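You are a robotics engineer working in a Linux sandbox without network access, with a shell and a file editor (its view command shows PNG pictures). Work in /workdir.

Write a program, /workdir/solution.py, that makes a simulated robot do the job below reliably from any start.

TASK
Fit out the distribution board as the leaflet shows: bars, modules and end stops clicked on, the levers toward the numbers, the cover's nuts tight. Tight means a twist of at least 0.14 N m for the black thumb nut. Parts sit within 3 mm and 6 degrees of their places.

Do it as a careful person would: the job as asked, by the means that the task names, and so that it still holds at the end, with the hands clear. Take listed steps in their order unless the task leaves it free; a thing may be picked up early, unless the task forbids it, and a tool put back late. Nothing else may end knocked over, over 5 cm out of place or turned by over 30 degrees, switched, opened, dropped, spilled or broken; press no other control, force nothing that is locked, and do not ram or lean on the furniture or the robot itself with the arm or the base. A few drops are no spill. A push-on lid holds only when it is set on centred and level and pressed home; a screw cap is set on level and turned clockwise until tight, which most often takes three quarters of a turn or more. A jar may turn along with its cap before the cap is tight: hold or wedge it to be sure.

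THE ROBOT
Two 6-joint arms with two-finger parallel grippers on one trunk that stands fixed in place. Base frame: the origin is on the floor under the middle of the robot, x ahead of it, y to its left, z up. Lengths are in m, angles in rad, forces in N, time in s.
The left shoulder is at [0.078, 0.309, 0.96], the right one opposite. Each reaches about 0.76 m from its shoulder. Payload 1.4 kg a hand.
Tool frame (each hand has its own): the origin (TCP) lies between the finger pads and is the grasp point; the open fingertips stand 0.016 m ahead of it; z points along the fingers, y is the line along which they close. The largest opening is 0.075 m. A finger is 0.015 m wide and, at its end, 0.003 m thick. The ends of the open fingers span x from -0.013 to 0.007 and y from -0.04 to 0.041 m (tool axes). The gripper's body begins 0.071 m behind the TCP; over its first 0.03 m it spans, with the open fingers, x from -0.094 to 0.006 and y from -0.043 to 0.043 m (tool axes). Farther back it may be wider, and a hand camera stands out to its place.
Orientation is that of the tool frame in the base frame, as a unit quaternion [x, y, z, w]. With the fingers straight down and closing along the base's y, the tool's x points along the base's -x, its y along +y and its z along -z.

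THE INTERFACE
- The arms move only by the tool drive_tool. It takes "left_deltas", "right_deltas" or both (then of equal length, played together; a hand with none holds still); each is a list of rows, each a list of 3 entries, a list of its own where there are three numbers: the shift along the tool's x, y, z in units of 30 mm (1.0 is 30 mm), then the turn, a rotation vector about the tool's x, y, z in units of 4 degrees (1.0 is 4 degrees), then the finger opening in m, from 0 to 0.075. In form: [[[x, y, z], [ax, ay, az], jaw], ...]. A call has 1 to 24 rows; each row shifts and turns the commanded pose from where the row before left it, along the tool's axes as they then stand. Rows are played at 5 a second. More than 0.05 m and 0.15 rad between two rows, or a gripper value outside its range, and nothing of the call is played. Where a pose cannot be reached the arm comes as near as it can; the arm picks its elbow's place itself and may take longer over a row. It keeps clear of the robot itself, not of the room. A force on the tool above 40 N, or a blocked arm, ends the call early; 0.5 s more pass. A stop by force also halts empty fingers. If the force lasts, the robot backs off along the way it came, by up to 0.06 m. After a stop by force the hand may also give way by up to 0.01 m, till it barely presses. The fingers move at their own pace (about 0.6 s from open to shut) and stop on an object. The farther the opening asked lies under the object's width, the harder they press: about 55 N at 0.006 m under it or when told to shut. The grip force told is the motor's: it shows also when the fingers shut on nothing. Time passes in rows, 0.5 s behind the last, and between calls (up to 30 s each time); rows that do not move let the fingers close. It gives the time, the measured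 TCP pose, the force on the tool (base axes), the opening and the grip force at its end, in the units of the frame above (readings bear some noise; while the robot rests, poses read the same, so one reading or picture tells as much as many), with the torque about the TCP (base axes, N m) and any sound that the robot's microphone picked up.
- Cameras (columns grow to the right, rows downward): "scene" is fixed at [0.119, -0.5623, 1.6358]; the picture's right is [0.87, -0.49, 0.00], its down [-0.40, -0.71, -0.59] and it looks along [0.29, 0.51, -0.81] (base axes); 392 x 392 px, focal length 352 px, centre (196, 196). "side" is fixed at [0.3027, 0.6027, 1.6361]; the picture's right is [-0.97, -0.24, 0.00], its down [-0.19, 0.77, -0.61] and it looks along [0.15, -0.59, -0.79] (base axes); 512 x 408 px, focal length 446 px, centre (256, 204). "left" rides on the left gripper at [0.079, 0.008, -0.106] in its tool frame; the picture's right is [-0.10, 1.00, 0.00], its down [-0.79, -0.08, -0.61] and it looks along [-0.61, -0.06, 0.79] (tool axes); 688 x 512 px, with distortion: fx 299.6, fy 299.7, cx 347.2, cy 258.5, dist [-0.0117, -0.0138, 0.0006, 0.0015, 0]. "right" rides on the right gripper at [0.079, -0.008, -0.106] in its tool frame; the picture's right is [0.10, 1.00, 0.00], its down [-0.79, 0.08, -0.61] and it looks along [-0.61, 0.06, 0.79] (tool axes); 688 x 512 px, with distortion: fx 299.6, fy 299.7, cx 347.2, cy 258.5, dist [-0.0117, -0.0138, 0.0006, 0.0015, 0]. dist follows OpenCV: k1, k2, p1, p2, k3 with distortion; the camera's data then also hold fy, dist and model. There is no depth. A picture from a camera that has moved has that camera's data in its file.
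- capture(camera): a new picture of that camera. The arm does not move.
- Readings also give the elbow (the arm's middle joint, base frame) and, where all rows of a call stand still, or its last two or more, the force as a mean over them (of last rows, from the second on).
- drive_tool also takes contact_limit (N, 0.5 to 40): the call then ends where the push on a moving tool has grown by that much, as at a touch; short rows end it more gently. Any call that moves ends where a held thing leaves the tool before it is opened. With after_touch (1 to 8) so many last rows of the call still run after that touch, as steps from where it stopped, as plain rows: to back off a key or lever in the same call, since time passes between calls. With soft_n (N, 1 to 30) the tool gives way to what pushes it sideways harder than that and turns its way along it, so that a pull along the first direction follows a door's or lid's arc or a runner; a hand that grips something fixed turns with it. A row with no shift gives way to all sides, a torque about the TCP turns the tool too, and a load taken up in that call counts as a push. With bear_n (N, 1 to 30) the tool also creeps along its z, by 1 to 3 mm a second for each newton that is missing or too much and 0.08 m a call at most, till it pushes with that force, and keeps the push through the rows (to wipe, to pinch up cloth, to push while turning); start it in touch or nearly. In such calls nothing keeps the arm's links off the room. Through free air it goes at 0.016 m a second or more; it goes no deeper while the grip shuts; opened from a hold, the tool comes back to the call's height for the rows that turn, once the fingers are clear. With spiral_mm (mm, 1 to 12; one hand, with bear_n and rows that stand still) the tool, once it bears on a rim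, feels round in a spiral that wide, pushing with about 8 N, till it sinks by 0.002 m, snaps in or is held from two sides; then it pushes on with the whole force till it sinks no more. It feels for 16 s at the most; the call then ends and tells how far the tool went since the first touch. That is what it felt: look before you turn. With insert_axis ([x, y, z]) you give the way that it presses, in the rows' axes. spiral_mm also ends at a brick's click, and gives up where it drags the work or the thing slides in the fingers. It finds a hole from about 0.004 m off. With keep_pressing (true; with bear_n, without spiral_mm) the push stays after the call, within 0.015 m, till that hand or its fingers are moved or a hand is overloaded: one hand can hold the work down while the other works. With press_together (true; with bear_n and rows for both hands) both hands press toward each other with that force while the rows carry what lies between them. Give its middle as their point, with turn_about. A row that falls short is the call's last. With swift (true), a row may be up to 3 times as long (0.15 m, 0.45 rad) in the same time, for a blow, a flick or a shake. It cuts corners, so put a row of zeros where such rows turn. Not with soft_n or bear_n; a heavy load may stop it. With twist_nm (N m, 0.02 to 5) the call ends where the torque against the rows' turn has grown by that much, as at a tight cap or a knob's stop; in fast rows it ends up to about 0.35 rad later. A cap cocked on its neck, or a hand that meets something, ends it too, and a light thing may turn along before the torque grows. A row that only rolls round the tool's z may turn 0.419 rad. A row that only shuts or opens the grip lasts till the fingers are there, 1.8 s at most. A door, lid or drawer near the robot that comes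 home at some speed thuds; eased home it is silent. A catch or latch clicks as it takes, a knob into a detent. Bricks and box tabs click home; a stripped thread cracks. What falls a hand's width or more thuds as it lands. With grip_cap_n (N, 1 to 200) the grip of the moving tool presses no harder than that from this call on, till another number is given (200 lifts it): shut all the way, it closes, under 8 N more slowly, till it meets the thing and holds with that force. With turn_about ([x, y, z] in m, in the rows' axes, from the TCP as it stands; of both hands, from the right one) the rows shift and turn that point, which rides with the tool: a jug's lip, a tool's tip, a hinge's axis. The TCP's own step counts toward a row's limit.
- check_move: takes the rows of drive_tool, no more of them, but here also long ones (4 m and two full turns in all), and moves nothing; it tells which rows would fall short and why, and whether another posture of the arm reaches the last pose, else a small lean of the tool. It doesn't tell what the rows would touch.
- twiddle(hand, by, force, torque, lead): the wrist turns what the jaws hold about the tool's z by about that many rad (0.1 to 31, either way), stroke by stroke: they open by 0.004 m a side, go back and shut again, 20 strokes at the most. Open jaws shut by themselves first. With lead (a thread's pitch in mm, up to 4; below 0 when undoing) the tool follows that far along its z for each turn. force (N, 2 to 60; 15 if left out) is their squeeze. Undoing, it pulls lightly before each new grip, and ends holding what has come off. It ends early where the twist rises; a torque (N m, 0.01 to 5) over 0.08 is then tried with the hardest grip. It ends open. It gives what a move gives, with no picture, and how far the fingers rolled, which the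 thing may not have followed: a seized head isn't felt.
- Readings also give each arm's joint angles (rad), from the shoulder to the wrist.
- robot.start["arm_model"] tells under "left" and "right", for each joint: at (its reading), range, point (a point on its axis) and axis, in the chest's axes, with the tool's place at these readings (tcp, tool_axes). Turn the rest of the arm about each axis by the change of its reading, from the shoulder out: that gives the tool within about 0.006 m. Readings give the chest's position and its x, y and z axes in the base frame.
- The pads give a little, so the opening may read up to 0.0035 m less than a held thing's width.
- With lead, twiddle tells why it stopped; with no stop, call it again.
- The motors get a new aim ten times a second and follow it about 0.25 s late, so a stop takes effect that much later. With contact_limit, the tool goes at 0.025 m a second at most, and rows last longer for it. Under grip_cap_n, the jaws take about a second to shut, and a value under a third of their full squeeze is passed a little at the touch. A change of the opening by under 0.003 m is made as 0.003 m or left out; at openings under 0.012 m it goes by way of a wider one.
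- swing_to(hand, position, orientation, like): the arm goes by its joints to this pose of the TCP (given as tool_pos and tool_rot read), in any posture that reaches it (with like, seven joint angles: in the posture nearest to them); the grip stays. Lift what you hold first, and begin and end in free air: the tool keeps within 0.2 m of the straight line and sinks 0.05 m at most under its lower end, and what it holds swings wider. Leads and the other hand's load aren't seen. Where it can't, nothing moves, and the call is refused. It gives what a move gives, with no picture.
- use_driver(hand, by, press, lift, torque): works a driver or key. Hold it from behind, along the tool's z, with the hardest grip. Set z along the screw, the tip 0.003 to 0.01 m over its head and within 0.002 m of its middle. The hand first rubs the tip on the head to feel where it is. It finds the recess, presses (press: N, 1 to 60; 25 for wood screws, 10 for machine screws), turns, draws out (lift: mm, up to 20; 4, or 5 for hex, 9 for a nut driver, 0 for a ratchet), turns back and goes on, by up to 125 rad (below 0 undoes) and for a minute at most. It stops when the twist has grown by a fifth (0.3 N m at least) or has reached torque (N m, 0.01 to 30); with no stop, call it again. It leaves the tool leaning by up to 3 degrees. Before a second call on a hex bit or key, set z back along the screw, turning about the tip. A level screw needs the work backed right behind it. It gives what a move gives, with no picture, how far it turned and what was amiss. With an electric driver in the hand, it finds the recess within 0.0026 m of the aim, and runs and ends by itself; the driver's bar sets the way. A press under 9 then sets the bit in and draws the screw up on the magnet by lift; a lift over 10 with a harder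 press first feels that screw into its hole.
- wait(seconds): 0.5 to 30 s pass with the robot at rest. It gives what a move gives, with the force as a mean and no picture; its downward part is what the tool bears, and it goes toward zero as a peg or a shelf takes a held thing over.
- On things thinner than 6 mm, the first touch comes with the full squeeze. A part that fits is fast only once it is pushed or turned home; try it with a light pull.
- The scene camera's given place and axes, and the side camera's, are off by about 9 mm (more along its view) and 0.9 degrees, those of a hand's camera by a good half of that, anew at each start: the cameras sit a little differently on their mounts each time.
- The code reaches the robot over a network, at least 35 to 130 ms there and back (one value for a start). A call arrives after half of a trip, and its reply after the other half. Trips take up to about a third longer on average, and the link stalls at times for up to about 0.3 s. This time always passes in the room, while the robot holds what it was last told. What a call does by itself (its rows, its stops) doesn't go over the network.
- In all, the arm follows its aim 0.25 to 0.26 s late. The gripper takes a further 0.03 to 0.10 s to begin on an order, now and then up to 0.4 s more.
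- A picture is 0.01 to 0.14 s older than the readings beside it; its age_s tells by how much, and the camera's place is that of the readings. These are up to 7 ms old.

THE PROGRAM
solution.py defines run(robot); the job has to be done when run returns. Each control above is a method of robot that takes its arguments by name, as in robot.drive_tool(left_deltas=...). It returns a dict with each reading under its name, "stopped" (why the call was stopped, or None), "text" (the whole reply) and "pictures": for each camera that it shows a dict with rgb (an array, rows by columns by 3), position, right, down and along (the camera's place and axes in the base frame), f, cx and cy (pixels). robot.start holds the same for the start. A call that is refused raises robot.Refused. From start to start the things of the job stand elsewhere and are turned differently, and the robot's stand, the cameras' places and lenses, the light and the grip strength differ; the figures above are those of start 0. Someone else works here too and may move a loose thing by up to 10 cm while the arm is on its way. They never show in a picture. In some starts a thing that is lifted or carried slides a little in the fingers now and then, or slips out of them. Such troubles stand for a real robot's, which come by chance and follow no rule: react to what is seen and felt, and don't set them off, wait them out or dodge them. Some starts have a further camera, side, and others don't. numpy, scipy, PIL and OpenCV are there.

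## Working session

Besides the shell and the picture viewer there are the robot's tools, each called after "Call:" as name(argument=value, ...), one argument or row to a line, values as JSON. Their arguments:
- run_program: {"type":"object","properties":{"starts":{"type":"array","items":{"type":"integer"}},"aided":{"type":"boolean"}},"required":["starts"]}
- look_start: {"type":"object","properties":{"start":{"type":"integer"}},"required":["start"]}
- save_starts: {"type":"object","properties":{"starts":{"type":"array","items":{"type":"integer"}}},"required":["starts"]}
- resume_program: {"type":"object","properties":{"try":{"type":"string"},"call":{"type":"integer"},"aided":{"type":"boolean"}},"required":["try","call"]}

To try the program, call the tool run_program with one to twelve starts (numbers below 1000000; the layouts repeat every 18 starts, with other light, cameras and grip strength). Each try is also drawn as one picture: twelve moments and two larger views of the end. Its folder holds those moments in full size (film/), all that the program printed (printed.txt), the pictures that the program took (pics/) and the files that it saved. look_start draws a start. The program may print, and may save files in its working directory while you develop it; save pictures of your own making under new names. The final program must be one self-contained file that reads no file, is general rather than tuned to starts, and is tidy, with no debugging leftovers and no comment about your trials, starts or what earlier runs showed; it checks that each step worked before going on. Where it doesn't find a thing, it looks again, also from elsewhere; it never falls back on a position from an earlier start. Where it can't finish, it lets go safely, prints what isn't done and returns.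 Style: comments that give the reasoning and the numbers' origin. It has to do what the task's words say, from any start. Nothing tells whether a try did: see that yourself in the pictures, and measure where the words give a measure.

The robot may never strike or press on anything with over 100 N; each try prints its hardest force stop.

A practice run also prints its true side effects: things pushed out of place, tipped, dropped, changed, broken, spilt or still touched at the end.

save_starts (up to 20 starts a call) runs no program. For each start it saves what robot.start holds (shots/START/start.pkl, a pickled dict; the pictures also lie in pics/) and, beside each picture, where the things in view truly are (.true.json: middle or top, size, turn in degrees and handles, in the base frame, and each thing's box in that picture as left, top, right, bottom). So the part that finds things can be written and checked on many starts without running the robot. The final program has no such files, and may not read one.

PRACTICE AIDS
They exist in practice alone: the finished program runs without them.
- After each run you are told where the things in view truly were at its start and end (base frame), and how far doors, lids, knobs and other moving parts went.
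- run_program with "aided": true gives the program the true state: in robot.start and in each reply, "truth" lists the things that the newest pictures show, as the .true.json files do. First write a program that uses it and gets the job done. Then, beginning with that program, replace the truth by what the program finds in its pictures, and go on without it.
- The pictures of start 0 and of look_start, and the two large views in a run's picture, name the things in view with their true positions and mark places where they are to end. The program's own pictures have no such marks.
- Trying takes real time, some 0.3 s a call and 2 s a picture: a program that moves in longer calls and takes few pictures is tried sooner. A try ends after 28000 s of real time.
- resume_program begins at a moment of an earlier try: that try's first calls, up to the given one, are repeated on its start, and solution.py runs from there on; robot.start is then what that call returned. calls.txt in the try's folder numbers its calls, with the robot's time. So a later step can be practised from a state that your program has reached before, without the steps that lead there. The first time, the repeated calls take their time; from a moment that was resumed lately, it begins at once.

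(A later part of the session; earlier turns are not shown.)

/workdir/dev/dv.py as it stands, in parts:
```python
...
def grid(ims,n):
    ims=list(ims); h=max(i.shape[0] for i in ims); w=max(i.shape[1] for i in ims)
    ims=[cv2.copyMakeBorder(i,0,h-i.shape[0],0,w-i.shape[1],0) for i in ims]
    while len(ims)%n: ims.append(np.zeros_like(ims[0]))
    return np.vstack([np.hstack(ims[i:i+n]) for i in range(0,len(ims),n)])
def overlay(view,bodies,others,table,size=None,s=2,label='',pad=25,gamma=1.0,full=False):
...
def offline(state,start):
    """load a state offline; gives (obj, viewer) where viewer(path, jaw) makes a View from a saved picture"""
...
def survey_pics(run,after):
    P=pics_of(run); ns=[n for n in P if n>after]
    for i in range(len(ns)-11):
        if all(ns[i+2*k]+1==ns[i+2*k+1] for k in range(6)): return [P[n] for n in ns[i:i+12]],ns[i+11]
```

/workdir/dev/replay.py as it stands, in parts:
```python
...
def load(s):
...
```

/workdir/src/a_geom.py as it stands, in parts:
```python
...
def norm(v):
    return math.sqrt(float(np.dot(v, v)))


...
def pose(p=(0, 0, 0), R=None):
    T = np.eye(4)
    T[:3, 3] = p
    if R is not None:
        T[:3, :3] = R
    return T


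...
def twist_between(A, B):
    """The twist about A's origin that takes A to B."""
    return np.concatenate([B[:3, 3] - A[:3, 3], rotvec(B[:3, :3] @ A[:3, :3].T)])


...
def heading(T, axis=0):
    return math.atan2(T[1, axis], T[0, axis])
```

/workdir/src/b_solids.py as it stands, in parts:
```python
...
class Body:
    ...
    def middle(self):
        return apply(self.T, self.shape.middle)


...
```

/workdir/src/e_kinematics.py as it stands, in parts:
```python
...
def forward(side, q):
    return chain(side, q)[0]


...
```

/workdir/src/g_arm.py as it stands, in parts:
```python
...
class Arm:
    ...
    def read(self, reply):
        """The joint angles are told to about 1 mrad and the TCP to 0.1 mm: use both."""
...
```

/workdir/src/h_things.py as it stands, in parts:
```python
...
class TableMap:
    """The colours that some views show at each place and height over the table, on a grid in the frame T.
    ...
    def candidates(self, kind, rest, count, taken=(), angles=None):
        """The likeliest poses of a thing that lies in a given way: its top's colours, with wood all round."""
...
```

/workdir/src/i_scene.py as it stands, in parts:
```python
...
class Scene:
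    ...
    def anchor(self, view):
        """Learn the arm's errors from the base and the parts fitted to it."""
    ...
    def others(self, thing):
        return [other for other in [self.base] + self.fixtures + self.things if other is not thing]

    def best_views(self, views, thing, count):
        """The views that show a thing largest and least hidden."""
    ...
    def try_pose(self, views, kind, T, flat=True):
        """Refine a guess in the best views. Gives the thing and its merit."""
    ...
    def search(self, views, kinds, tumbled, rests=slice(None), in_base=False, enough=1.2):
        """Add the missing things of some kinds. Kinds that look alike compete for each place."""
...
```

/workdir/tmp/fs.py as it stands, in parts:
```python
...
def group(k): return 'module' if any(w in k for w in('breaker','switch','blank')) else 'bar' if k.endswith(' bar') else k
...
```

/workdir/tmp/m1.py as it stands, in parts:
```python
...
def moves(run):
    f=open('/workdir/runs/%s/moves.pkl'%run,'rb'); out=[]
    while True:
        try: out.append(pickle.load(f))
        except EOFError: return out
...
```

View /workdir/tmp/a.png

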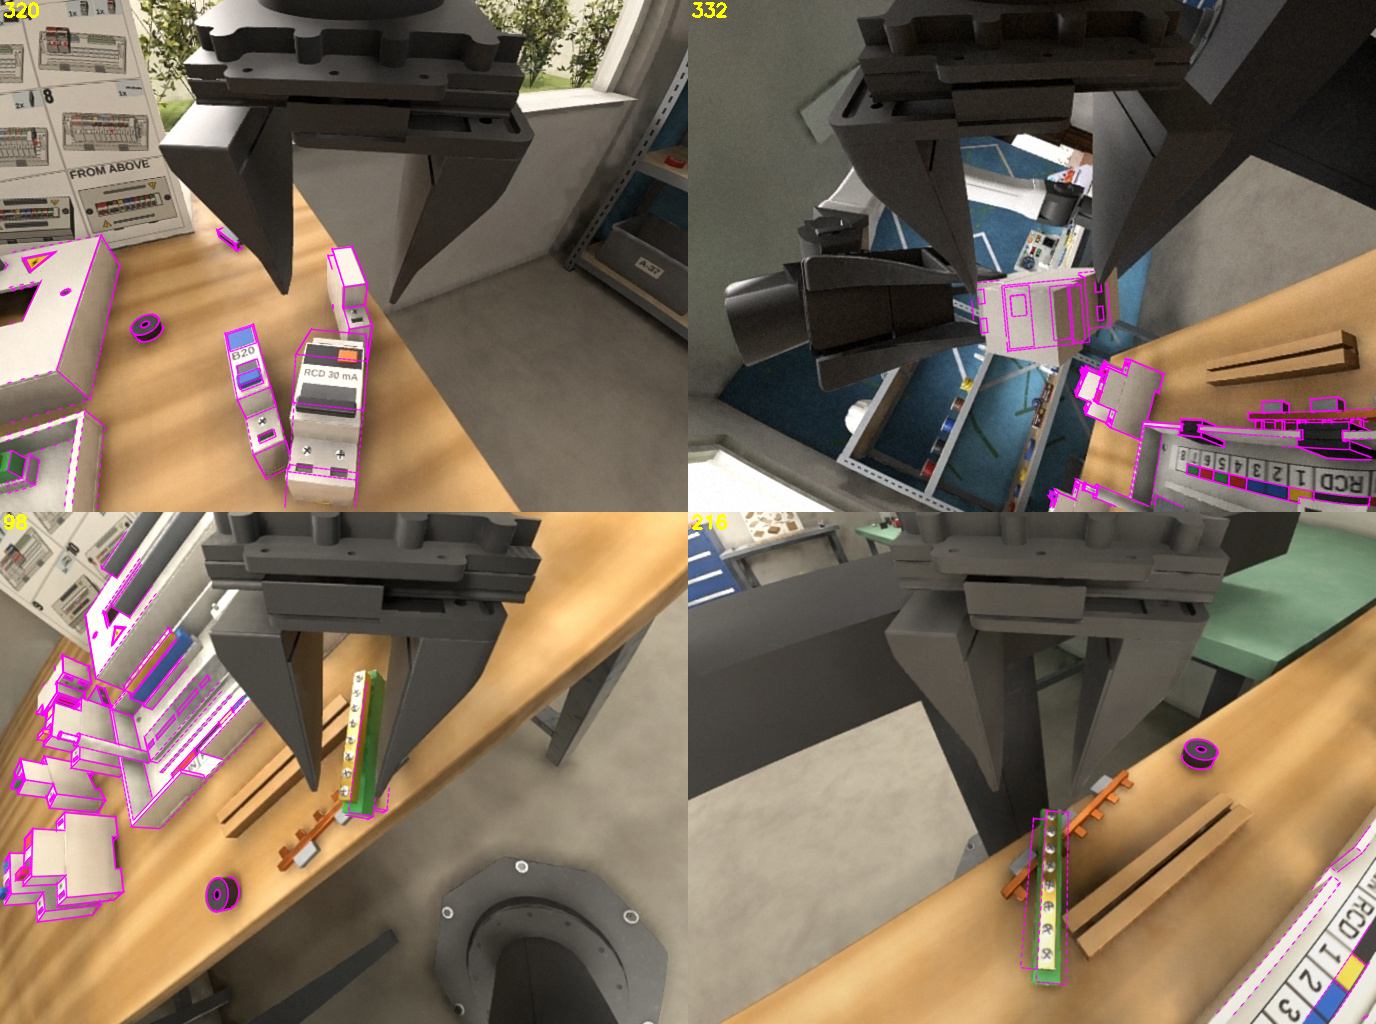

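```bash
cd /workdir && cat > tmp/sd.py <<'E'
exec(open('dev/head.txt').read())
import re as _re
for run in sorted(glob.glob('runs/0*_start*')):
    if run<'runs/'+sys.argv[1] or not os.path.exists(run+'/moves.pkl'): continue
    f=open(run+'/moves.pkl','rb'); M=[]
    while True:
        try: M.append(pickle.load(f))
        except Exception: break
    L=open(run+'/log.txt').read().split('\n'); byn={m['n']:m for m in M}; n=0; known={}
    for i,l in enumerate(L):
        g=_re.search(r'(?:call|look) (\d+)',l); n=int(g.group(1)) if g else n
        g=_re.match(r'[a-z ]+: the ([a-z ]+) has slipped (\(emu|from)',l)
        if not g: continue
        m=byn.get(n)
        if not m: continue
        real=bool(m['stopped'] and 'left the tool' in m['stopped']) and not L[i-1].startswith('DROP')
        if not real and g.group(2)=='from': continue
        T=forward(m['side'],m['after']); cs=[m['before']]+m['cmds']; 
        if real:
            r=int(_re.search(r'row (\d+)',m['stopped']).group(1)); a,b=cs[r-1],cs[min(r,len(cs)-1)]
        else: a,b=cs[-4],cs[-3]; T=forward(m['side'],b)
        w=twist_between(forward(m['side'],a),forward(m['side'],b))*5
        j=next((j for j in range(i,len(L)) if L[j].startswith('SURVEY')),None)
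        if j is None: continue
        k=next(k for k in range(j,len(L)) if L[k].startswith('  missing'))
        c=[(np.array(_re.search(r'\[(.*)\]',x).group(1).split(),float),x.split(']')[1]) for x in L[j+1:k] if x.startswith('  '+g.group(1))]
        p,s=min(c,key=lambda e:norm(e[0][:2]-T[:2,3])) if c else (np.full(3,np.nan),'')
        print(run[5:8],run[-3:],'REAL' if real else 'emu ',n,'%-15s'%g.group(1),T[:2,3].round(2),'h%3.0f'%((T[2,3]-.74)*1e3),'v %.2f vz %.2f w %.1f'%(norm(w[:2]),w[2],norm(w[3:])),'moved %3.0f'%(norm(p[:2]-T[:2,3])*1e3),'z%3.0f'%((p[2]-.74)*1e3),s)
E
python tmp/sd.py 020 > tmp/sd.txt; grep REAL tmp/sd.txt | head -30; grep emu tmp/sd.txt | cut -c5- | head -75
```

```text
034 rt0 REAL 200 thumb nut       [0.49 0.09] h124 v 0.04 vz 0.19 w 0.3 moved 345 z  7  1.48
047 102 REAL 38 blue bar        [0.47 0.35] h114 v 0.16 vz 0.03 w 0.6 moved  88 z  6  1.80
047 102 REAL 482 blue breaker    [ 0.55 -0.24] h119 v 0.00 vz 0.04 w 0.0 moved  14 z 38  1.56
047 102 REAL 510 blue breaker    [ 0.53 -0.23] h116 v 0.00 vz 0.04 w 0.0 moved  20 z 38  1.36
047 105 REAL 274 main switch     [0.32 0.14] h 96 v 0.03 vz 0.15 w 0.1 moved  11 z 38  1.68
047 107 REAL 287 yellow breaker  [0.44 0.09] h193 v 0.18 vz -0.02 w 0.2 moved nan znan 
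047 109 REAL 721 green breaker   [0.51 0.21] h130 v 0.00 vz 0.09 w 0.0 moved  31 z 38  1.48
050 110 REAL 272 green bar       [ 0.29 -0.17] h 64 v 0.01 vz 0.05 w 0.1 moved  21 z  6  1.79
050 116 REAL 598 blue breaker    [0.4  0.25] h 90 v 0.00 vz 0.03 w 0.0 moved   9 z 38  1.61
050 117 REAL 426 main switch     [0.37 0.42] h108 v 0.00 vz 0.09 w 0.0 moved  20 z 18  1.84
050 117 REAL 877 red breaker     [ 0.36 -0.17] h 57 v 0.00 vz 0.03 w 0.0 moved  29 z  9  1.54
110 emu  45 busbar          [ 0.51 -0.03] h 81 v 0.00 vz 0.03 w 0.0 moved  12 z  7  PROPPED 1.28
110 emu  82 busbar          [ 0.53 -0.08] h157 v 0.21 vz -0.00 w 0.1 moved  29 z  8  PROPPED 1.06
110 emu  134 blue bar        [0.38 0.22] h145 v 0.11 vz 0.04 w 0.6 moved  17 z  6  1.75
110 emu  242 green bar       [ 0.36 -0.13] h137 v 0.05 vz 0.03 w 0.6 moved  71 z  6  1.73
110 emu  375 cable entry     [0.38 0.37] h122 v 0.00 vz 0.09 w 0.0 moved   7 z 11  1.66
110 emu  475 main switch     [0.38 0.15] h182 v 0.05 vz 0.00 w 0.7 moved 141 z 99  PROPPED 1.15
111 emu  359 cable entry     [ 0.46 -0.2 ] h 91 v 0.02 vz -0.14 w 0.2 moved  73 z  7  1.24
111 emu  608 leakage breaker [ 0.55 -0.23] h188 v 0.11 vz 0.02 w 0.6 moved nan znan 
112 emu  41 blue bar        [0.35 0.03] h158 v 0.03 vz 0.02 w 0.7 moved  80 z  6  1.57
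112 emu  83 blue bar        [0.37 0.01] h116 v 0.01 vz -0.01 w 0.7 moved  34 z  6  1.71
112 emu  186 green bar       [ 0.54 -0.16] h 95 v 0.01 vz -0.09 w 0.0 moved  14 z 29  PROPPED 1.24
112 emu  360 main switch     [0.45 0.29] h184 v 0.18 vz 0.01 w 0.2 moved 118 z 18  1.76
112 emu  563 blue breaker    [ 0.49 -0.17] h170 v 0.20 vz -0.01 w 0.5 moved 123 z  9  1.80
112 emu  730 green breaker   [0.53 0.18] h137 v 0.00 vz 0.10 w 0.0 moved  21 z 38  1.38
112 emu  818 end stop        [0.49 0.19] h131 v 0.07 vz 0.00 w 0.7 moved  15 z  5  1.60
112 emu  868 end stop        [0.34 0.1 ] h123 v 0.05 vz 0.01 w 0.7 moved   8 z  5  1.63
112 emu  902 end stop        [0.34 0.09] h120 v 0.04 vz 0.01 w 0.7 moved  24 z  5  1.67
113 emu  76 green bar       [ 0.42 -0.01] h230 v 0.10 vz 0.03 w 0.6 moved 146 z  7  PROPPED 1.24
113 emu  320 cable entry     [0.46 0.13] h115 v 0.10 vz 0.00 w 0.6 moved  71 z  7  1.63
113 emu  351 cable entry     [0.37 0.11] h131 v 0.05 vz 0.01 w 0.7 moved 103 z  7  1.56
113 emu  610 main switch     [0.48 0.04] h135 v 0.01 vz -0.12 w 0.1 moved  10 z 45  PROPPED 1.54
113 emu  803 blue breaker    [ 0.54 -0.36] h138 v 0.00 vz 0.10 w 0.0 moved  11 z 38  1.61
113 emu  907 red breaker     [0.46 0.08] h207 v 0.20 vz -0.01 w 0.1 moved 137 z  9  1.61
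113 emu  977 green breaker   [0.46 0.15] h191 v 0.20 vz 0.01 w 0.3 moved  96 z  9  1.76
113 emu  1078 end stop        [0.55 0.06] h156 v 0.16 vz 0.04 w 0.6 moved  81 z  5  1.65
113 emu  1287 cover           [ 0.6  -0.05] h185 v 0.07 vz -0.02 w 0.1 moved  72 z 30  1.66
113 emu  1371 cover           [0.61 0.02] h130 v 0.03 vz 0.23 w 0.2 moved  47 z 30  1.64
113 emu  1659 thumb nut       [ 0.43 -0.3 ] h114 v 0.18 vz -0.00 w 0.0 moved nan znan 
114 emu  139 cable entry     [0.46 0.32] h113 v 0.12 vz -0.01 w 0.7 moved  27 z 11  1.61
114 emu  224 main switch     [0.62 0.3 ] h144 v 0.13 vz -0.03 w 0.4 moved  43 z 18  1.68
114 emu  571 green breaker   [0.47 0.21] h174 v 0.19 vz 0.02 w 0.5 moved  27 z 38  1.40
114 emu  620 green breaker   [0.32 0.15] h154 v 0.00 vz 0.09 w 0.0 moved 130 z 89  PROPPED 1.35
115 emu  314 leakage breaker [ 0.39 -0.41] h146 v 0.04 vz -0.00 w 0.7 moved  32 z 18  1.68
115 emu  362 leakage breaker [ 0.4  -0.35] h183 v 0.09 vz -0.00 w 0.7 moved 457 z100  PROPPED 1.14
115 emu  788 yellow breaker  [0.53 0.15] h133 v 0.00 vz 0.09 w 0.0 moved  26 z 38  1.60
116 emu  212 cable entry     [0.33 0.04] h127 v 0.07 vz -0.00 w 0.7 moved  12 z 11  1.63
116 emu  244 cable entry     [0.33 0.06] h130 v 0.00 vz 0.08 w 0.0 moved  19 z 11  1.67
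116 emu  318 main switch     [0.36 0.47] h114 v 0.00 vz 0.09 w 0.0 moved  12 z 18  1.81
116 emu  349 main switch     [0.34 0.48] h 75 v 0.00 vz 0.04 w 0.0 moved  22 z 18  1.80
116 emu  380 main switch     [0.34 0.49] h 72 v 0.00 vz 0.04 w 0.0 moved  33 z 18  1.80
116 emu  502 yellow breaker  [0.54 0.16] h143 v 0.01 vz 0.02 w 0.1 moved  22 z 38  1.59
116 emu  532 yellow breaker  [0.32 0.08] h139 v 0.01 vz -0.13 w 0.2 moved   7 z 38  1.51
117 emu  41 busbar          [0.32 0.06] h 65 v 0.00 vz -0.09 w 0.0 moved  21 z  3  1.49
117 emu  122 green bar       [ 0.43 -0.04] h154 v 0.03 vz 0.04 w 0.6 moved 101 z 18  PROPPED 1.68
117 emu  186 green bar       [ 0.42 -0.11] h129 v 0.06 vz -0.00 w 0.6 moved 115 z  6  1.77
117 emu  282 cable entry     [0.47 0.23] h114 v 0.07 vz 0.00 w 0.7 moved  82 z  7  1.66
117 emu  369 cable entry     [ 0.36 -0.28] h120 v 0.04 vz 0.00 w 0.7 moved  11 z 11  1.70
117 emu  456 main switch     [0.35 0.4 ] h142 v 0.04 vz -0.01 w 0.7 moved  64 z 18  1.68
117 emu  502 main switch     [0.42 0.21] h189 v 0.07 vz -0.00 w 0.7 moved  24 z 38  1.63
117 emu  666 blue breaker    [ 0.45 -0.34] h179 v 0.07 vz 0.00 w 0.7 moved  12 z 38  1.64
117 emu  810 red breaker     [ 0.49 -0.12] h195 v 0.08 vz -0.00 w 0.0 moved 141 z  9  1.66
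117 emu  843 red breaker     [ 0.36 -0.18] h113 v 0.00 vz 0.08 w 0.1 moved  34 z  9  1.27
117 emu  976 green breaker   [ 0.48 -0.12] h194 v 0.18 vz 0.01 w 0.1 moved nan znan 
118 emu  298 leakage breaker [ 0.5  -0.32] h167 v 0.18 vz 0.01 w 0.2 moved  20 z 38  1.24
118 emu  502 blue breaker    [ 0.54 -0.31] h155 v 0.00 vz 0.09 w 0.0 moved  27 z 38  1.73
118 emu  834 green breaker   [0.35 0.17] h100 v 0.00 vz -0.09 w 0.0 moved 137 z 64  PROPPED 1.23
119 emu  120 cable entry     [0.53 0.44] h125 v 0.00 vz 0.08 w 0.0 moved  25 z  7  1.62
119 emu  292 leakage breaker [0.32 0.09] h174 v 0.00 vz 0.09 w 0.0 moved  82 z 18  1.67
119 emu  421 blue breaker    [0.32 0.09] h 87 v 0.00 vz -0.09 w 0.0 moved  19 z 38  1.55
119 emu  542 green breaker   [ 0.45 -0.29] h150 v 0.00 vz 0.09 w 0.0 moved  21 z 38  1.69
119 emu  706 end stop        [0.35 0.12] h116 v 0.09 vz 0.00 w 0.7 moved  44 z  5  1.66
119 emu  898 thumb nut       [0.5  0.34] h 69 v 0.03 vz 0.14 w 0.1 moved  18 z  7  1.62
```

```bash
cd /workdir && cat src/d_vision.py
```

```text
# ---------------------------------------------------------------------------
# Fitting shapes to the edges of a picture
# ---------------------------------------------------------------------------
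# Steps of log colour are split into brightness and two hues. Shadows and wood
# grain change mostly the brightness, so the hues count for more.
TO_FEATURES = np.array([[1 / 3, 1 / 3, 1 / 3], [1.6, -1.6, 0], [0.8, 0.8, -1.6]])
DARK = 14.0  # grey levels added before taking logarithms, about the grain of a dark patch


class View:
    """A picture with the camera's lens and its believed pose."""

    def __init__(self, picture, T):
        self.rgb = np.asarray(picture["rgb"])
        self.smooth = cv2.GaussianBlur(self.rgb.astype(np.float32), (0, 0), 0.7)
        self.f = np.array([picture["f"], picture.get("fy", picture["f"])], float)
        # The given centre counts from the picture's corner, pixel indices from the first pixel's middle.
        self.centre = np.array([picture["cx"], picture["cy"]], float) - 0.5
        self.k = np.array(picture.get("dist", np.zeros(5)), float)
        self.size = np.array(self.rgb.shape[1::-1])
        self.T = T
        self.hand = []  # bodies that ride with the camera
        self.chances = None

    def distort(self, xy):
        x, y, k = xy[..., 0], xy[..., 1], self.k
        r2 = np.minimum(x * x + y * y, 4.0)
        s = 1 + r2 * (k[0] + r2 * (k[1] + r2 * k[4]))
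        return np.stack([x * s + 2 * k[2] * x * y + k[3] * (r2 + 2 * x * x),
                         y * s + k[2] * (r2 + 2 * y * y) + 2 * k[3] * x * y], -1)

    def project(self, P):
        Q = (P - self.T[:3, 3]) @ self.T[:3, :3]
        return self.distort(Q[..., :2] / np.maximum(Q[..., 2:], 1e-3)) * self.f + self.centre

    def rays(self, uv):
        goal = (np.asarray(uv, float) - self.centre) / self.f
        xy = goal.copy()
        for _ in range(5):
            xy += goal - self.distort(xy)
        d = np.concatenate([xy, np.ones(xy.shape[:-1] + (1,))], -1) @ self.T[:3, :3].T
        return d / np.linalg.norm(d, axis=-1, keepdims=True)

    def inside(self, uv, border=3):
        return ((uv >= border) & (uv <= self.size - 1 - border)).all(-1)

    def sample(self, uv, image=None):
        uv = np.asarray(uv, np.float32)
        return cv2.remap(self.smooth if image is None else image, uv[..., 0], uv[..., 1], cv2.INTER_LINEAR,
                         borderMode=cv2.BORDER_REPLICATE)


class Edges:
    """The samples of some bodies' edges that should show in a view, with the colour step expected at each."""

    def __init__(self, view, bodies, others, table, limit=450):
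        P = np.vstack([apply(b.T, b.shape.points) for b in bodies])
        tangent = np.vstack([b.shape.tangents @ b.T[:3, :3].T for b in bodies])
        self.index = np.arange(len(P))
        eye = view.T[:3, 3]
        ray = P - eye
        reach = np.linalg.norm(ray, axis=1)
        ray /= reach[:, None]
        side = np.cross(ray, tangent)
        sine = np.linalg.norm(side, axis=1)
        keep = np.nonzero(view.inside(view.project(P), 5) & (sine > 0.25) & (ray @ view.T[:3, 2] > 0.3))[0]
        if len(keep) > 4 * limit:
            keep = keep[np.random.default_rng(0).permutation(len(keep))[:4 * limit]]
        P, tangent, ray, reach, side = P[keep], tangent[keep], ray[keep], reach[keep], side[keep] / sine[keep, None]
        n = len(P)
        # Look half a pixel to either side of each sample.
        both = np.vstack([ray - side * 0.5 / view.f[0], ray + side * 0.5 / view.f[0]])
        dist, paint, normal, owner = cast(list(bodies) + list(others) + view.hand, eye, both, table)
        dist, paint, owner = dist.reshape(2, n), paint.reshape(2, n), owner.reshape(2, n)
        normal = normal.reshape(2, n, 3)
        slack = 1.0 * MM + 0.006 * reach
        mine = (owner >= 0) & (owner < len(bodies)) & (np.abs(dist - reach) < slack)
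        visible = mine.any(0) & (dist.min(0) > reach - slack) & (paint != PAINT["unknown"]).all(0)
        # Light comes mostly from above, so tops are brighter than sides.
        shade = 0.68 + 0.32 * (normal @ table[:3, 2])
        look = np.log(PALETTE[paint] * shade[..., None] + DARK) @ TO_FEATURES.T
        step = look[1] - look[0]
        same = paint[0] == paint[1]
        corner = (np.einsum("ij,ij->i", normal[0], normal[1]) < 0.6) | (np.abs(dist[0] - dist[1]) > 3 * slack)
        size = np.linalg.norm(step, axis=1)
        # Where only the lighting tells two faces apart, or one is shiny, either may be the brighter.
        shiny = np.isin(paint, [PAINT["rail"], PAINT["steel"]]).any(0) & (paint != PAINT["slot"]).all(0)
        # The same goes for an outline against the room beyond the table.
        room = ((owner < 0) & (dist > reach + 0.35)).any(0)
        self.unsigned = (size < 0.2) | shiny & (np.linalg.norm(step[:, 1:], axis=1) < 0.3) | room
        step[self.unsigned] = (0.15, 0, 0)
        chosen = np.nonzero(visible & (~same | corner & (paint[0] != PAINT["finger"])))[0]
        if len(chosen) > limit:
            chosen = chosen[np.random.default_rng(0).permutation(len(chosen))[:limit]]
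        self.index, self.unsigned, self.step = keep[chosen], self.unsigned[chosen], step[chosen]
        self.P, self.side, self.tangent = P[chosen], side[chosen], tangent[chosen]
        self.paint = paint[:, chosen]
        self.size = np.linalg.norm(self.step, axis=1)
        self.weight = np.where((same[chosen] | self.unsigned) & ~room[chosen], 0.4, 1.0)

    def __len__(self):
        return len(self.P)

    def in_picture(self, view, P):
        """Pixels of the samples, the edges' normals there and pixels per metre across them."""
        uv = view.project(P)
        along = view.project(P + 1e-4 * self.tangent) - uv
        along /= np.linalg.norm(along, axis=1, keepdims=True) + 1e-12
        normal = np.stack([-along[:, 1], along[:, 0]], 1)
        gain = np.einsum("ij,ij->i", view.project(P + 1e-4 * self.side) - uv, normal) / 1e-4
        return uv, normal * np.sign(gain)[:, None], np.abs(gain)

    def strength(self, change):
        """How well measured steps of log colour (samples along the first axis) agree with the expected ones, -1 to 1."""
        shape = (len(self),) + (1,) * (change.ndim - 2)
        direction = (self.step / self.size[:, None]) @ TO_FEATURES
        s = np.einsum("i...k,ik->i...", change, direction.astype(np.float32))
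        s = np.where(self.unsigned.reshape(shape), np.abs(s), s)
        return s / (np.abs(s) + (0.06 + 0.22 * self.size).reshape(shape))

    def measure(self, view, P, span):
        """Look across each edge for the step: offsets in pixels, their strengths, and the pixels per metre."""
        uv, normal, gain = self.in_picture(view, P)
        offsets = np.arange(-math.ceil(span) - 2, math.ceil(span) + 2.01, 0.5)
        line = uv[:, None] + offsets[:, None] * normal[:, None]
        along = normal[:, None, ::-1] * (1.1, -1.1)
        colour = (view.sample(line) + view.sample(line + along) + view.sample(line - along)) / 3
        logs = np.log(colour + DARK)
        score = self.strength(logs[:, 6:] - logs[:, :-6])
        offsets = offsets[3:-3]
        peak = (score[:, 1:-1] >= score[:, :-2]) & (score[:, 1:-1] > score[:, 2:])
        k = np.where(peak, score[:, 1:-1] * np.exp(-0.5 * (offsets[1:-1] / (0.8 * span)) ** 2), -1).argmax(1) + 1
        rows = np.arange(len(k))
        found = np.where(peak[rows, k - 1] & view.inside(uv), np.maximum(score[rows, k], 0), 0)
        # Logarithms would pull a blurred edge toward its dark side: place it by the plain colours.
        jump = colour[rows, k + 6] - colour[rows, k]
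        slope = np.einsum("ijk,ik->ij", colour[:, 2:] - colour[:, :-2], jump)
        window = k[:, None] + np.arange(0, 5)
        window = np.clip(window + (slope[rows[:, None], window].argmax(1) - 2)[:, None], 0, slope.shape[1] - 1)
        mass = slope[rows[:, None], window]
        mass = np.maximum(mass - 0.9 * np.maximum(mass.min(1, keepdims=True), 0), 0) + 1e-9
        place = (mass * window).sum(1) / mass.sum(1)
        return offsets[0] + 0.5 * (place - 2), found, gain


class Fit:
    """A rigid correction of some bodies: the move, its covariance about the pivot, and how well the edges agree."""

    def __init__(self, twist, pivot, covariance, score, count):
        self.twist, self.move = twist, twisted(np.eye(4), twist, pivot)
        self.covariance, self.score, self.count = covariance, score, count


def coarse_search(view, edges, pivot, prior):
    """Try moves drawn from the prior, narrowing on the best; gives the twist whose edges agree best."""
    pick = np.random.default_rng(1).permutation(len(edges))[:140]
    few = object.__new__(Edges)
    few.__dict__ = {name: (value if name == "paint" else value[pick]) for name, value in edges.__dict__.items()}
    uv, normal, _ = few.in_picture(view, few.P)
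    arm = few.P - pivot
    moves = [np.tile(e, (len(arm), 1)) for e in np.eye(3)] + [np.cross(e, arm) for e in np.eye(3)]
    flow = np.stack([(view.project(few.P + 1e-4 * m) - uv) / 1e-4 for m in moves], -1)
    # Modes of the prior, scaled so that a unit of each moves the picture by one pixel.
    root = np.linalg.cholesky(prior + 1e-14 * np.eye(6))
    _, spread, modes = np.linalg.svd(flow.reshape(-1, 6) @ root / math.sqrt(len(arm)), full_matrices=False)
    basis = root @ modes.T / spread
    if spread[0] < 1.5:
        return np.zeros(6)
    rng = np.random.default_rng(2)
    best = np.zeros((1, 6))
    for width, blur, count in ((1e9, 2.0, 900), (5.0, 1.5, 500), (2.5, 1.0, 300)):
        if width > 1e8 and spread[0] < 5:
            continue
        tries = best[rng.integers(len(best), size=count)]
        tries[len(best):] += rng.normal(size=(count - len(best), 6)) * np.minimum(1.2 * spread, width)
        tries[:len(best)] = best
        at = uv[:, None] + np.einsum("ijk,nk->inj", flow @ basis, tries)
        low, high = np.clip([at.min((0, 1)) - 8, at.max((0, 1)) + 8], 0, view.size - 2).astype(int)
        logs = np.log(cv2.GaussianBlur(view.smooth[low[1]:high[1] + 2, low[0]:high[0] + 2], (0, 0), blur) + DARK)
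        reach = (1.3 * blur + 0.5) * normal[:, None]
        change = view.sample(at - low + reach, logs) - view.sample(at - low - reach, logs)
        score = (few.strength(change) * view.inside(at, 1)).T @ few.weight / few.weight.sum()
        score -= 0.01 * ((tries / spread) ** 2).sum(1)
        best = tries[np.argsort(-score)[:8]]
    return basis @ best[0]


def fit(view, bodies, others, table, pivot, prior, carry=False, start=None, search=None):
    """Move the bodies as one so that their edges match the picture.

    prior is the covariance of the twist about the pivot. The search begins at the twist `start` and is as wide as the
    covariance `search`, if these are given. With carry, the doubt lies in the camera's pose, so the other bodies and
    the table move along.
    """
    twist = np.zeros(6) if start is None else start
    information = np.linalg.inv(prior + 1e-14 * np.eye(6))
    covariance, score, edges = prior, 0.0, []
    for stage, spans in enumerate(((), (5, 3.5), (2.5, 2, 2))):
        move = twisted(np.eye(4), twist, pivot)
        around = [Body(b.shape, move @ b.T) for b in others] if carry else others
        edges = Edges(view, [Body(b.shape, move @ b.T) for b in bodies], around, move @ table if carry else table)
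        if len(edges) < 8:
            return Fit(np.zeros(6), pivot, prior, 0.0, len(edges))
        if stage == 0:
            twist = twist + coarse_search(view, edges, pivot + twist[:3], prior if search is None else search)
        home = apply(inv(move), edges.P)
        for span in spans:
            P = apply(twisted(np.eye(4), twist, pivot), home)
            offset, found, gain = edges.measure(view, P, span)
            J = np.hstack([edges.side, np.cross(P - pivot - twist[:3], edges.side)]) * gain[:, None]
            step = np.zeros(6)
            for _ in range(4):
                # Errors of 0.6 px, shared by neighbouring samples, so that many count as at most 60.
                w = edges.weight * found ** 2 / (1 + ((offset - J @ step) / (0.3 * span)) ** 2) ** 2
                w *= 2.5 / 0.6 ** 2 * min(1.0, 60 / max(w.sum() * 2.5, 1))
                covariance = np.linalg.inv(J.T @ (J * w[:, None]) + information)
                step = covariance @ (J.T @ (w * offset) - information @ twist)
            twist = twist + step
            agree = np.minimum(found / 0.5, 1) * np.exp(-0.5 * ((offset - J @ step) / 0.9) ** 2)
            score = float(agree @ edges.weight / edges.weight.sum())
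    return Fit(twist, pivot, covariance, score, len(edges))


def spread(shift, turn, about=None, pivot=None):
    """Covariance of a twist about the pivot, from standard deviations (mm, degrees) of one about another point."""
    S = np.diag(np.concatenate([np.broadcast_to(shift, 3) * MM, np.broadcast_to(turn, 3) * DEG]) ** 2)
    return S if about is None else moved_covariance(S, about, pivot)


def moved_covariance(S, about, pivot):
    A = np.eye(6)
    A[:3, 3:] = -skew(pivot - about)
    return A @ S @ A.T


# ---------------------------------------------------------------------------
# Colours
# ---------------------------------------------------------------------------
# Each family: its paints, and the mean and spread of log(red/green), log(green/blue) and log brightness,
# once the picture is balanced on the wood.
FAMILIES = {
    "wood": (("wood", "stand"), (0.28, 0.45, 4.75), (0.06, 0.09, 0.35)),
    "white": (("plastic", "paper", "rail", "steel"), (0.06, 0.09, 5.2), (0.07, 0.1, 0.4)),
    "grey": (("grey", "tab", "rib", "slot"), (0.0, -0.01, 4.6), (0.06, 0.08, 0.3)),
    "black": (("black", "charcoal", "hole", "finger"), (0.05, 0.05, 3.75), (0.12, 0.14, 0.38)),
    "red": (("red", "orange"), (1.0, 0.12, 4.5), (0.3, 0.15, 0.4)),
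    "yellow": (("yellow",), (0.2, 1.0, 4.7), (0.1, 0.25, 0.5)),
    "brass": (("brass",), (0.1, 0.6, 5.2), (0.1, 0.25, 0.5)),
    "blue": (("blue",), (-0.42, -0.5, 4.6), (0.18, 0.2, 0.5)),
    "green": (("green",), (-0.7, 0.5, 4.5), (0.28, 0.2, 0.5)),
    "copper": (("copper",), (0.64, 0.7, 4.35), (0.14, 0.2, 0.45)),
}
FAMILY = np.array([next((k for k, f in enumerate(FAMILIES.values()) if paint in f[0]), -1) for paint in COLOURS])
WOOD, WHITE, GREY, BLACK, RED, YELLOW, BRASS, BLUE, GREEN, COPPER = range(10)


def colour_chances(view):
    """For each family, a picture of how well (0 to 255) each pixel suits it."""
    if view.chances is None:
        logs = np.log(view.smooth + 6)
        look = np.dstack([logs[..., 0] - logs[..., 1], logs[..., 1] - logs[..., 2], logs.mean(2)])
        _, wood, width = FAMILIES["wood"]
        few = np.ascontiguousarray(look[::4, ::4])
        wooden = (np.abs(few - wood) < (0.18, 0.22, 1.2)).all(2)
        if wooden.sum() > 300:
            usual = np.median(few[wooden], 0)
            # The light falls unevenly: the wood round about tells how bright it is at each place.
            share = cv2.GaussianBlur(wooden.astype(np.float32), (0, 0), 7)
            light = cv2.GaussianBlur((few[..., 2] - usual[2]) * wooden, (0, 0), 7) / (share + 0.03)
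            look += (wood - usual).astype(np.float32)
            look[..., 2] -= 0.8 * cv2.resize(light, tuple(view.size.tolist()))
        chances = np.array([(1 + (((look - np.float32(mean)) / np.float32(width)) ** 2).sum(2) / 12) ** -7.5
                            * np.float32(2e-3 / np.prod(width)) for _, mean, width in FAMILIES.values()])
        chances[BRASS] *= 0.1
        chances /= chances.sum(0) + 1e-4
        # Brass mirrors its surroundings, and blur washes the colour out of narrow strips.
        chances[BRASS] += chances[YELLOW] + 0.65 * chances[[WOOD, WHITE, GREY, COPPER]].sum(0)
        for family in (BLUE, GREEN):
            chances[family] = cv2.dilate(chances[family], np.ones((3, 3), np.uint8))
        # White, grey and black differ only in brightness, which shade and sheen confuse.
        white, grey, black = chances[[WHITE, GREY, BLACK]]
        chances[[WHITE, GREY, BLACK]] = white + 0.7 * grey, grey + 0.5 * white + 0.3 * black, black + 0.6 * grey + 0.12 * white
        view.chances = (255 * chances).astype(np.uint8)
    return view.chances


def colour_match(view, body, others):
    """How well the colours in the body's outline agree with its paints (0 to 1), and how much of it shows (0 to 1)."""
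    uv = view.project(apply(body.T, body.shape.corners))
    low, high = np.clip([uv.min(0), uv.max(0)], -200, view.size + 200)
    step = max(1.0, math.sqrt(max(np.prod(high - low), 1) / 1200))
    uv = np.mgrid[low[0]:high[0]:step, low[1]:high[1]:step].reshape(2, -1).T
    if len(uv) == 0 or (body.middle() - view.T[:3, 3]) @ view.T[:3, 2] < 0.02:
        return 0.0, 0.0
    rays = view.rays(uv)
    alone = cast([body], view.T[:3, 3], rays, TABLE)[3] == 0
    uv, rays = uv[alone & view.inside(uv)], rays[alone & view.inside(uv)]
    _, paint, normal, owner = cast([body] + list(others) + view.hand, view.T[:3, 3], rays, TABLE)
    uv, family = np.round(uv[owner == 0]).astype(int), FAMILY[paint[owner == 0]]
    if len(uv) == 0:
        return 0.0, 0.0
    # A small patch of colour tells as much as a larger white face: weigh each family by the root of its area.
    weight = 1 / np.sqrt(np.bincount(family)[family])
    chances = colour_chances(view)[:, uv[:, 1], uv[:, 0]]
    # Against the light, a white or grey side may look black.
    shaded = (normal[owner == 0, 2] < 0.7) * np.select([family == WHITE, family == GREY], [0.5, 0.8])
    suits = np.maximum(chances[family, np.arange(len(uv))], shaded * chances[BLACK])
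    return float(suits @ weight / weight.sum() / 255), len(uv) / alone.sum()
```

```bash
cd /workdir && cat src/b_solids.py && sed -n 1,75p src/c_models.py
```

```text
# ---------------------------------------------------------------------------
# Shapes. Every thing is a set of convex solids, which serve for predicting
# its edges in a picture and for keeping clear of it.
# ---------------------------------------------------------------------------
# Rough colours in even light. Only the direction of the step from one colour
# to the next is used, so a colour cast does not matter.
COLOURS = {
    "wood": (165, 122, 72), "plastic": (200, 197, 189), "paper": (222, 220, 214), "rail": (150, 153, 158),
    "slot": (70, 70, 72), "black": (36, 36, 36), "grey": (108, 110, 112), "rib": (88, 92, 100),
    "red": (180, 38, 32), "yellow": (215, 170, 42), "blue": (48, 86, 170), "green": (50, 148, 68),
    "orange": (215, 95, 30), "copper": (185, 88, 38), "brass": (175, 140, 50), "steel": (170, 170, 170),
    "charcoal": (66, 66, 68), "hole": (20, 18, 16), "tab": (135, 138, 145), "stand": (150, 108, 66), "finger": (52, 52, 52), "unknown": (128, 128, 128),
}
PAINT = {name: i for i, name in enumerate(COLOURS)}
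PALETTE = np.array(list(COLOURS.values()), float)


class Solid:
    """The convex hull of some points (given in mm, kept in m)."""

    def __init__(self, points, paint, print_only=False, smooth=False):
        self.corners = np.array(points, float) * MM
        self.paint, self.print_only, self.smooth = PAINT[paint], print_only, smooth
        planes = ConvexHull(self.corners / MM).equations
        self.planes = planes[np.unique(np.round(planes, 4) + 0.0, axis=0, return_index=True)[1]] * [1, 1, 1, MM]

    def edges(self):
        on = np.abs(self.corners @ self.planes[:, :3].T + self.planes[:, 3]) < 1e-7
        shared = on.T.astype(int) @ on
        for i, j in zip(*np.nonzero(np.triu(shared, 1) == 2)):
            a, b = self.corners[on[:, i] & on[:, j]]
            # A print has no thickness to speak of: its outline is that of its top.
            if not self.print_only or min(a[2], b[2]) > self.corners[:, 2].max() - 1e-7:
                yield a, b, i, j


def box(xs, ys, zs, paint, print_only=False):
    return Solid([(x, y, z) for x in xs for y in ys for z in zs], paint, print_only)


def decal(xs, ys, z, paint, layer=1):
    return box(xs, ys, (z - 0.01, z + 0.02 * layer), paint, True)


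def rod(x, y, radius, zs, paint, sides=12, print_only=False):
    ring = [(x + radius * math.cos(a), y + radius * math.sin(a)) for a in np.arange(sides) * 2 * math.pi / sides]
    return Solid([(u, v, z) for u, v in ring for z in zs], paint, print_only, True)


class Shape:
    def __init__(self, solids, spacing=3.0):
        self.solids = solids
        self.planes = np.vstack([s.planes for s in solids]).astype(np.float32)
        self.first = np.cumsum([0] + [len(s.planes) for s in solids])[:-1]
        self.paints = np.array([s.paint for s in solids])
        corners = np.vstack([s.corners for s in solids])
        self.low, self.high = corners.min(0), corners.max(0)
        self.lows = np.array([s.corners.min(0) for s in solids], np.float32)
        self.highs = np.array([s.corners.max(0) for s in solids], np.float32)
        self.middle, self.radius = (self.low + self.high) / 2, norm(self.high - self.low) / 2
        self.corners = np.vstack([s.corners for s in solids if not s.print_only])
        points, tangents, source = [], [], []
        for k, s in enumerate(solids):
            for a, b, i, j in s.edges():
                length = norm(b - a) / MM
                if length < (1.0 if s.smooth else 1.9):
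                    continue
                # Long edges get their samples farther apart: they would outvote the short ones.
                n = max(1, round(length / (spacing * max(1.0, math.sqrt(length / 40)))))
                for f in (np.arange(n) + 0.5) / n:
                    points.append(a + f * (b - a))
                    tangents.append(unit(b - a))
                    source.append((k, i, j))
        points = np.array(points)
        outside = self.depth(points) > -0.2 * MM
        self.points, self.tangents, self.source = points[outside], np.array(tangents)[outside], np.array(source)[outside]

    def depth(self, P):
        """Signed distance of points to the shape (negative inside; a little short near edges)."""
        d = np.asarray(P, np.float32) @ self.planes[:, :3].T + self.planes[:, 3]
        return np.maximum.reduceat(d, self.first, axis=1).min(1)

    def cast(self, origin, rays):
        """Distance, paint and normal where the rays first meet the shape."""
        slope = rays.astype(np.float32) @ self.planes[:, :3].T
        slope[slope == 0] = 1e-9
        t = -(self.planes[:, :3] @ origin.astype(np.float32) + self.planes[:, 3]) / slope
        entering = np.where(slope < 0, t, np.float32(-np.inf))
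        near = np.maximum.reduceat(entering, self.first, axis=1)
        far = np.minimum.reduceat(np.where(slope < 0, np.float32(np.inf), t), self.first, axis=1)
        near[(near > far) | (near < 0)] = np.inf
        k = near.argmin(1)
        dist = near[np.arange(len(k)), k]
        face = (entering == dist[:, None]).argmax(1)
        return dist, self.paints[k], self.planes[face, :3]


class Body:
    """A shape at a pose."""

    def __init__(self, shape, T):
        self.shape, self.T = shape, T

    def middle(self):
        return apply(self.T, self.shape.middle)


def cast(bodies, origin, rays, table):
    """What unit rays from one point meet first: distance, paint, normal and the body's index (-1: the table)."""
    normal = np.tile(table[:3, 2], (len(rays), 1))
    dist = ((table[:3, 3] - origin) @ table[:3, 2]) / np.minimum(rays @ table[:3, 2], -1e-3)
    paint, owner = np.full(len(rays), PAINT["wood"]), np.full(len(rays), -1)
    for k, body in enumerate(bodies):
        R, shape = body.T[:3, :3], body.shape
        o, d = (origin - body.T[:3, 3]) @ R, rays @ R
        d[d == 0] = 1e-9
        a, b = (shape.low - 1e-4 - o) / d, (shape.high + 1e-4 - o) / d
        enter, leave = np.minimum(a, b).max(1), np.maximum(a, b).min(1)
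        chosen = np.nonzero((enter <= leave) & (leave > 0) & (enter < dist))[0]
        for i in range(0, len(chosen), 1500):
            sel = chosen[i:i + 1500]
            t, p, n = shape.cast(o, d[sel])
            hit = t < dist[sel] + 1e-4 * (owner[sel] < 0)
            sel = sel[hit]
            dist[sel], paint[sel], normal[sel], owner[sel] = t[hit], p[hit], n[hit] @ R.T, k
    return dist, paint, normal, owner


def clearance(bodies, obstacles, enough=0.03):
    """The least gap between two sets of bodies, negative where they overlap; larger gaps than `enough` read as that."""
    least = enough
    for a in bodies:
        for b in obstacles:
            if norm(a.middle() - b.middle()) - a.shape.radius - b.shape.radius < least:
                relative = inv(b.T) @ a.T
                # Two convex solids that overlap have an edge of one inside the other.
                for points, shape in ((apply(relative, a.shape.points), b.shape), (apply(inv(relative), b.shape.points), a.shape)):
                    margin = max(least, 0.0)
                    points = points[((points > shape.low - margin) & (points < shape.high + margin)).all(1)]
                    if len(points):
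                        least = min(least, float(shape.depth(points).min()))
    return least


# ---------------------------------------------------------------------------
# The parts (mm, measured in close pictures). Each is given as it sits in the
# board: x away from the robot, y along the rail, origin under its middle.
# ---------------------------------------------------------------------------
FLOOR, RAIL_TOP, WALL_TOP, POST_TOP = 4.0, 11.5, 26.0, 67.0
FOOT = 6.5  # height at which modules and end stops stand when on the rail
STUD_Y = 133.0
THREAD, PITCH = 6.0, 1.0  # a nut drops onto the thread so far above the cover, and goes down so much with a turn
SEAT_BORDERS = (122, 108, 72, 36, 18, 0, -18, -36, -54, -72, -90, -108, -122)
BANDS = ("red", "black", "yellow", "blue", "blue", "red", "green", "red", "green")


def make_base():
    walls = (FLOOR, WALL_TOP)
    solids = [box((-80, 80), (-146, 146), (0, FLOOR), "plastic"), box((76, 80), (-146, 146), walls, "plastic"),
              box((-80, -76), (-47.5, 47.5), walls, "plastic"), box((-17.5, 17.5), (-122, 122), (FLOOR, RAIL_TOP), "rail")]
    for s in (1, -1):
        solids += [box((-76, 76), (s * 142, s * 146), walls, "plastic"),
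                   box((-80, -76), (s * 72.5, s * 146), walls, "plastic"),
                   box((s * 27, s * 33), (-119, 119), (FLOOR, FOOT), "plastic"),
                   box((53, 69), (s * 15, s * 109), (FLOOR, 13), "plastic"),
                   rod(0, s * STUD_Y, 5.7, (FLOOR, POST_TOP), "plastic"), rod(0, s * STUD_Y, 2.9, (POST_TOP, 79.5), "steel"),
                   rod(61, s * 24, 2.4, (13, 19), "plastic", 8), rod(61, s * 100, 2.4, (13, 19), "plastic", 8)]
    solids += [decal((-52, -44), ys, FLOOR, band) for *ys, band in zip(SEAT_BORDERS[1:], SEAT_BORDERS[2:], BANDS)]
    solids += [decal((-3, 3), (a - 3, b + 3), RAIL_TOP, "slot") for a, b in zip(SEAT_BORDERS, SEAT_BORDERS[1:])]
    return Shape(solids)


def make_module(width, band):
    h = width / 2 - 0.2
    solids = [box((-42.5, 42.5), (-h, h), (5, 46), "plastic"), box((-22.5, 22.5), (-h, h), (46, 70), "plastic"),
              box((-42.5, -18), (-h, h), (0, 5), "plastic"), box((18, 42.5), (-h, h), (0, 5), "plastic")]
    if band:
        solids += [box((-18.7, -12.8), (3 - h, h - 3), (70, 76), band), decal((8, 21.3), (1 - h, h - 1), 70, band),
                   decal((-13, -3), (3 - h, h - 3), 70, "slot")]
        solids += [decal((s * 34.6, s * 38.4), (y - 4.4, y + 4.4), 46, "black")
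                   for s in (1, -1) for y in ((0,) if width < 20 else (-9, 9))]
    if band == "black":  # the leakage breaker's test button
        solids.append(box((10.5, 18.5), (-12, -1), (70, 71.5), "orange"))
    return Shape(solids, 2.5)


def make_bar(colour):
    return Shape([box((-6.05, 6.05), (-44.9, 44.9), (0, 13.8), colour), box((-3.9, 3.9), (-39.9, 39.9), (13.8, 21.7), "brass")], 2.5)


def make_busbar():
    solids = [box((-3, 3), (-62, 62), (7.4, 12.4), "copper")]
    solids += [box((-1, 1), (y - 3, y + 3), (0, 7.4), "copper") for y in range(-54, 55, 18)]
    solids += [box((-3, 3), (y - 8.8, y + 8.8), (12.4, 20.4), "tab") for y in (-40, 0, 40)]
    return Shape(solids, 2.0)


def make_cover():
    top = (40, 43)
    solids = []
    for s in (1, -1):
        solids += [box((s * 23.5, s * 80), (-146, 146), top, "plastic"),
                   box((-23.5, 23.5), (s * 108.5, s * 146), top, "plastic"),
                   box((s * 77, s * 80), (-146, 146), (0, top[0]), "plastic"),
                   box((-77, 77), (s * 143, s * 146), (0, top[0]), "plastic"),
                   box((s * 53.2, s * 59.4), (-70, 70), (top[1], 61), "rib"),
                   rod(0, s * STUD_Y, 3.3, (top[1] - 0.01, top[1] + 0.02), "slot", 10, True)]
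        for layer, (paint, half, near, far) in enumerate((("black", 14.5, 39.5, 65.5), ("yellow", 11.5, 42.5, 64))):
            corners = ((far, 95 - half), (far, 95 + half), (near, 95))
            solids.append(Solid([(s * x, -s * y, top[1] + dz) for x, y in corners for dz in (-0.01, 0.02 + 0.02 * layer)],
                                paint, True))
    return Shape(solids)


BASE, COVER, BUSBAR = make_base(), make_cover(), make_busbar()
STOP = Shape([box((-24, 24), (-5, 5), (5, 40), "grey"), box((-24, -18), (-5, 5), (0, 5), "grey"),
              box((18, 24), (-5, 5), (0, 5), "grey")], 2.0)
```

```bash
cd /workdir && cat >> dev/dv.py <<'E'

def after_drop(run,call):
    """the scene and the views of the first survey after a call; the state is the one saved after that survey"""
    d=glob.glob('/workdir/runs/*%s'%run)[-1]; pics,last=survey_pics(run,call)
    ns=sorted(int(os.path.basename(p)[1:-6]) for p in glob.glob(d+'/a*.state'))
    sc,viewer=offline(d+'/a%d.state'%max(n for n in ns if n<=call),int(d.split('start')[1]))
    for a in sc.arms: a.held=None
    views=[]
    for l,r in zip(pics[::2],pics[1::2]):
        viewer(r,.05); views.append([viewer(l,.05),viewer(r,.05)])
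    views=[v for k in (0,3,4,2,5,1) for v in views[k]]
    return sc,views,viewer
def drop_thing(sc,name,near):
    t=min((t for t in sc.things if t.kind.name==name and not t.fitted),key=lambda t:norm(t.middle()[:2]-near)); sc.things.remove(t); return t
E
cat > tmp/e1.py <<'E'
exec(open('dev/head.txt').read())
sc,views,viewer=after_drop('050_start118',298); t=drop_thing(sc,'leakage breaker',np.array([.6,-.3])); kind=t.kind
for v in views: sc.anchor(v)
taken=sc.things+sc.fixtures[1:]+[sc.base]
table=TableMap(views,sc.base.T,sc.table_low,sc.table_high,taken)
for k,rest in enumerate(kind.rests+kind.tumbles):
    for s,T in table.candidates(kind,rest,3,taken):
        th,sc_=sc.try_pose(views,kind,T); print(k,'%.2f'%s,th.middle(),'%4.0f'%(heading(th.T)/DEG),'%.2f'%sc_)
T=pose((.495,-.335,TABLE_Z),rz(0))
ims=[]
for a in range(0,360,20):
    th,s=sc.try_pose(views,kind,pose((.495,-.335,TABLE_Z),rz(a*DEG))); 
    if s>1.0: print(a,th.middle(),heading(th.T)/DEG,s); best=th if s>1.2 else th
ims=[overlay(v,[best],sc.others(best),TABLE,size=(340,340)) for v in sc.best_views(views,best,8)]
cv2.imwrite('tmp/a.png',grid(ims,4))
E
time python tmp/e1.py | head -70
```

```text
1 0.81 [ 0.477 -0.334  0.758]  -77 0.77
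1 0.79 [ 0.477 -0.338  0.758] -161 0.67
1 0.78 [ 0.489 -0.346  0.758]   90 0.71
1 0.74 [ 0.513 -0.35   0.758] -107 0.69
1 0.68 [ 0.517 -0.342  0.758]   12 0.78
1 0.65 [ 0.501 -0.366  0.758]  -47 0.68
1 0.66 [ 0.462 -0.298  0.758]  139 0.58
1 0.61 [ 0.454 -0.302  0.758] -167 0.46
1 0.61 [ 0.45  -0.306  0.758]  -95 0.43
2 0.84 [ 0.481 -0.35   0.758]  151 0.89
2 0.81 [ 0.481 -0.326  0.758]   90 0.84
2 0.81 [ 0.496 -0.326  0.758]  -30 1.04
2 0.77 [ 0.469 -0.31   0.758]   90 0.69
2 0.76 [ 0.5   -0.328  0.758]  -42 1.02
2 0.71 [ 0.493 -0.31   0.758]   36 0.68
2 0.73 [ 0.505 -0.329  0.758]  -37 0.95
2 0.70 [ 0.509 -0.322  0.758]   54 0.76
3 0.64 [ 0.506 -0.343  0.783]  -96 0.92
3 0.61 [ 0.489 -0.334  0.782]  -32 1.08
3 0.63 [ 0.469 -0.323  0.783]  -61 0.96
3 0.60 [ 0.489 -0.318  0.782] -163 0.83
3 0.61 [ 0.493 -0.318  0.782] -147 0.86
3 0.58 [ 0.493 -0.326  0.782]  -49 1.02
5 0.72 [ 0.492 -0.335  0.778]  -30 1.02
5 0.64 [ 0.493 -0.336  0.778]  150 1.12
5 0.68 [ 0.472 -0.323  0.778]  -30 1.03
5 0.61 [ 0.445 -0.309  0.778]  -30 0.83
5 0.54 [ 0.454 -0.306  0.778]  -88 0.48
6 0.88 [ 0.497 -0.338  0.778]  -30 1.12
6 0.82 [ 0.482 -0.33   0.778]  150 1.01
6 0.85 [ 0.479 -0.328  0.778]  150 1.04
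6 0.83 [ 0.501 -0.322  0.778]  -17 1.00
6 0.77 [ 0.493 -0.322  0.778] -168 0.89
6 0.80 [ 0.509 -0.322  0.778]    1 0.84
6 0.77 [ 0.509 -0.319  0.778]  103 1.02
7 0.86 [ 0.498 -0.339  0.776]  150 1.07
7 0.86 [ 0.485 -0.332  0.776]  -30 1.12
7 0.76 [ 0.461 -0.314  0.776]  143 0.90
7 0.72 [ 0.484 -0.331  0.776]  -30 1.13
7 0.71 [ 0.469 -0.322  0.776] -158 0.76
7 0.71 [ 0.513 -0.35   0.776]  -33 1.03
7 0.64 [ 0.507 -0.344  0.776]  150 1.10
7 0.64 [ 0.517 -0.338  0.776]   26 0.69
140 [ 0.489 -0.336  0.778] 149.7660838849042 1.1063412833026605
160 [ 0.489 -0.335  0.778] 149.92447328305096 1.1058876491374148
300 [ 0.489 -0.336  0.778] -30.55943669804005 1.0361892991748582
320 [ 0.489 -0.336  0.778] -30.2445142755363 1.452662640767075
340 [ 0.489 -0.336  0.778] -30.119669947724322 1.4506028551254548
real	0m13.751s
user	0m15.452s
sys	0m0.180s
```

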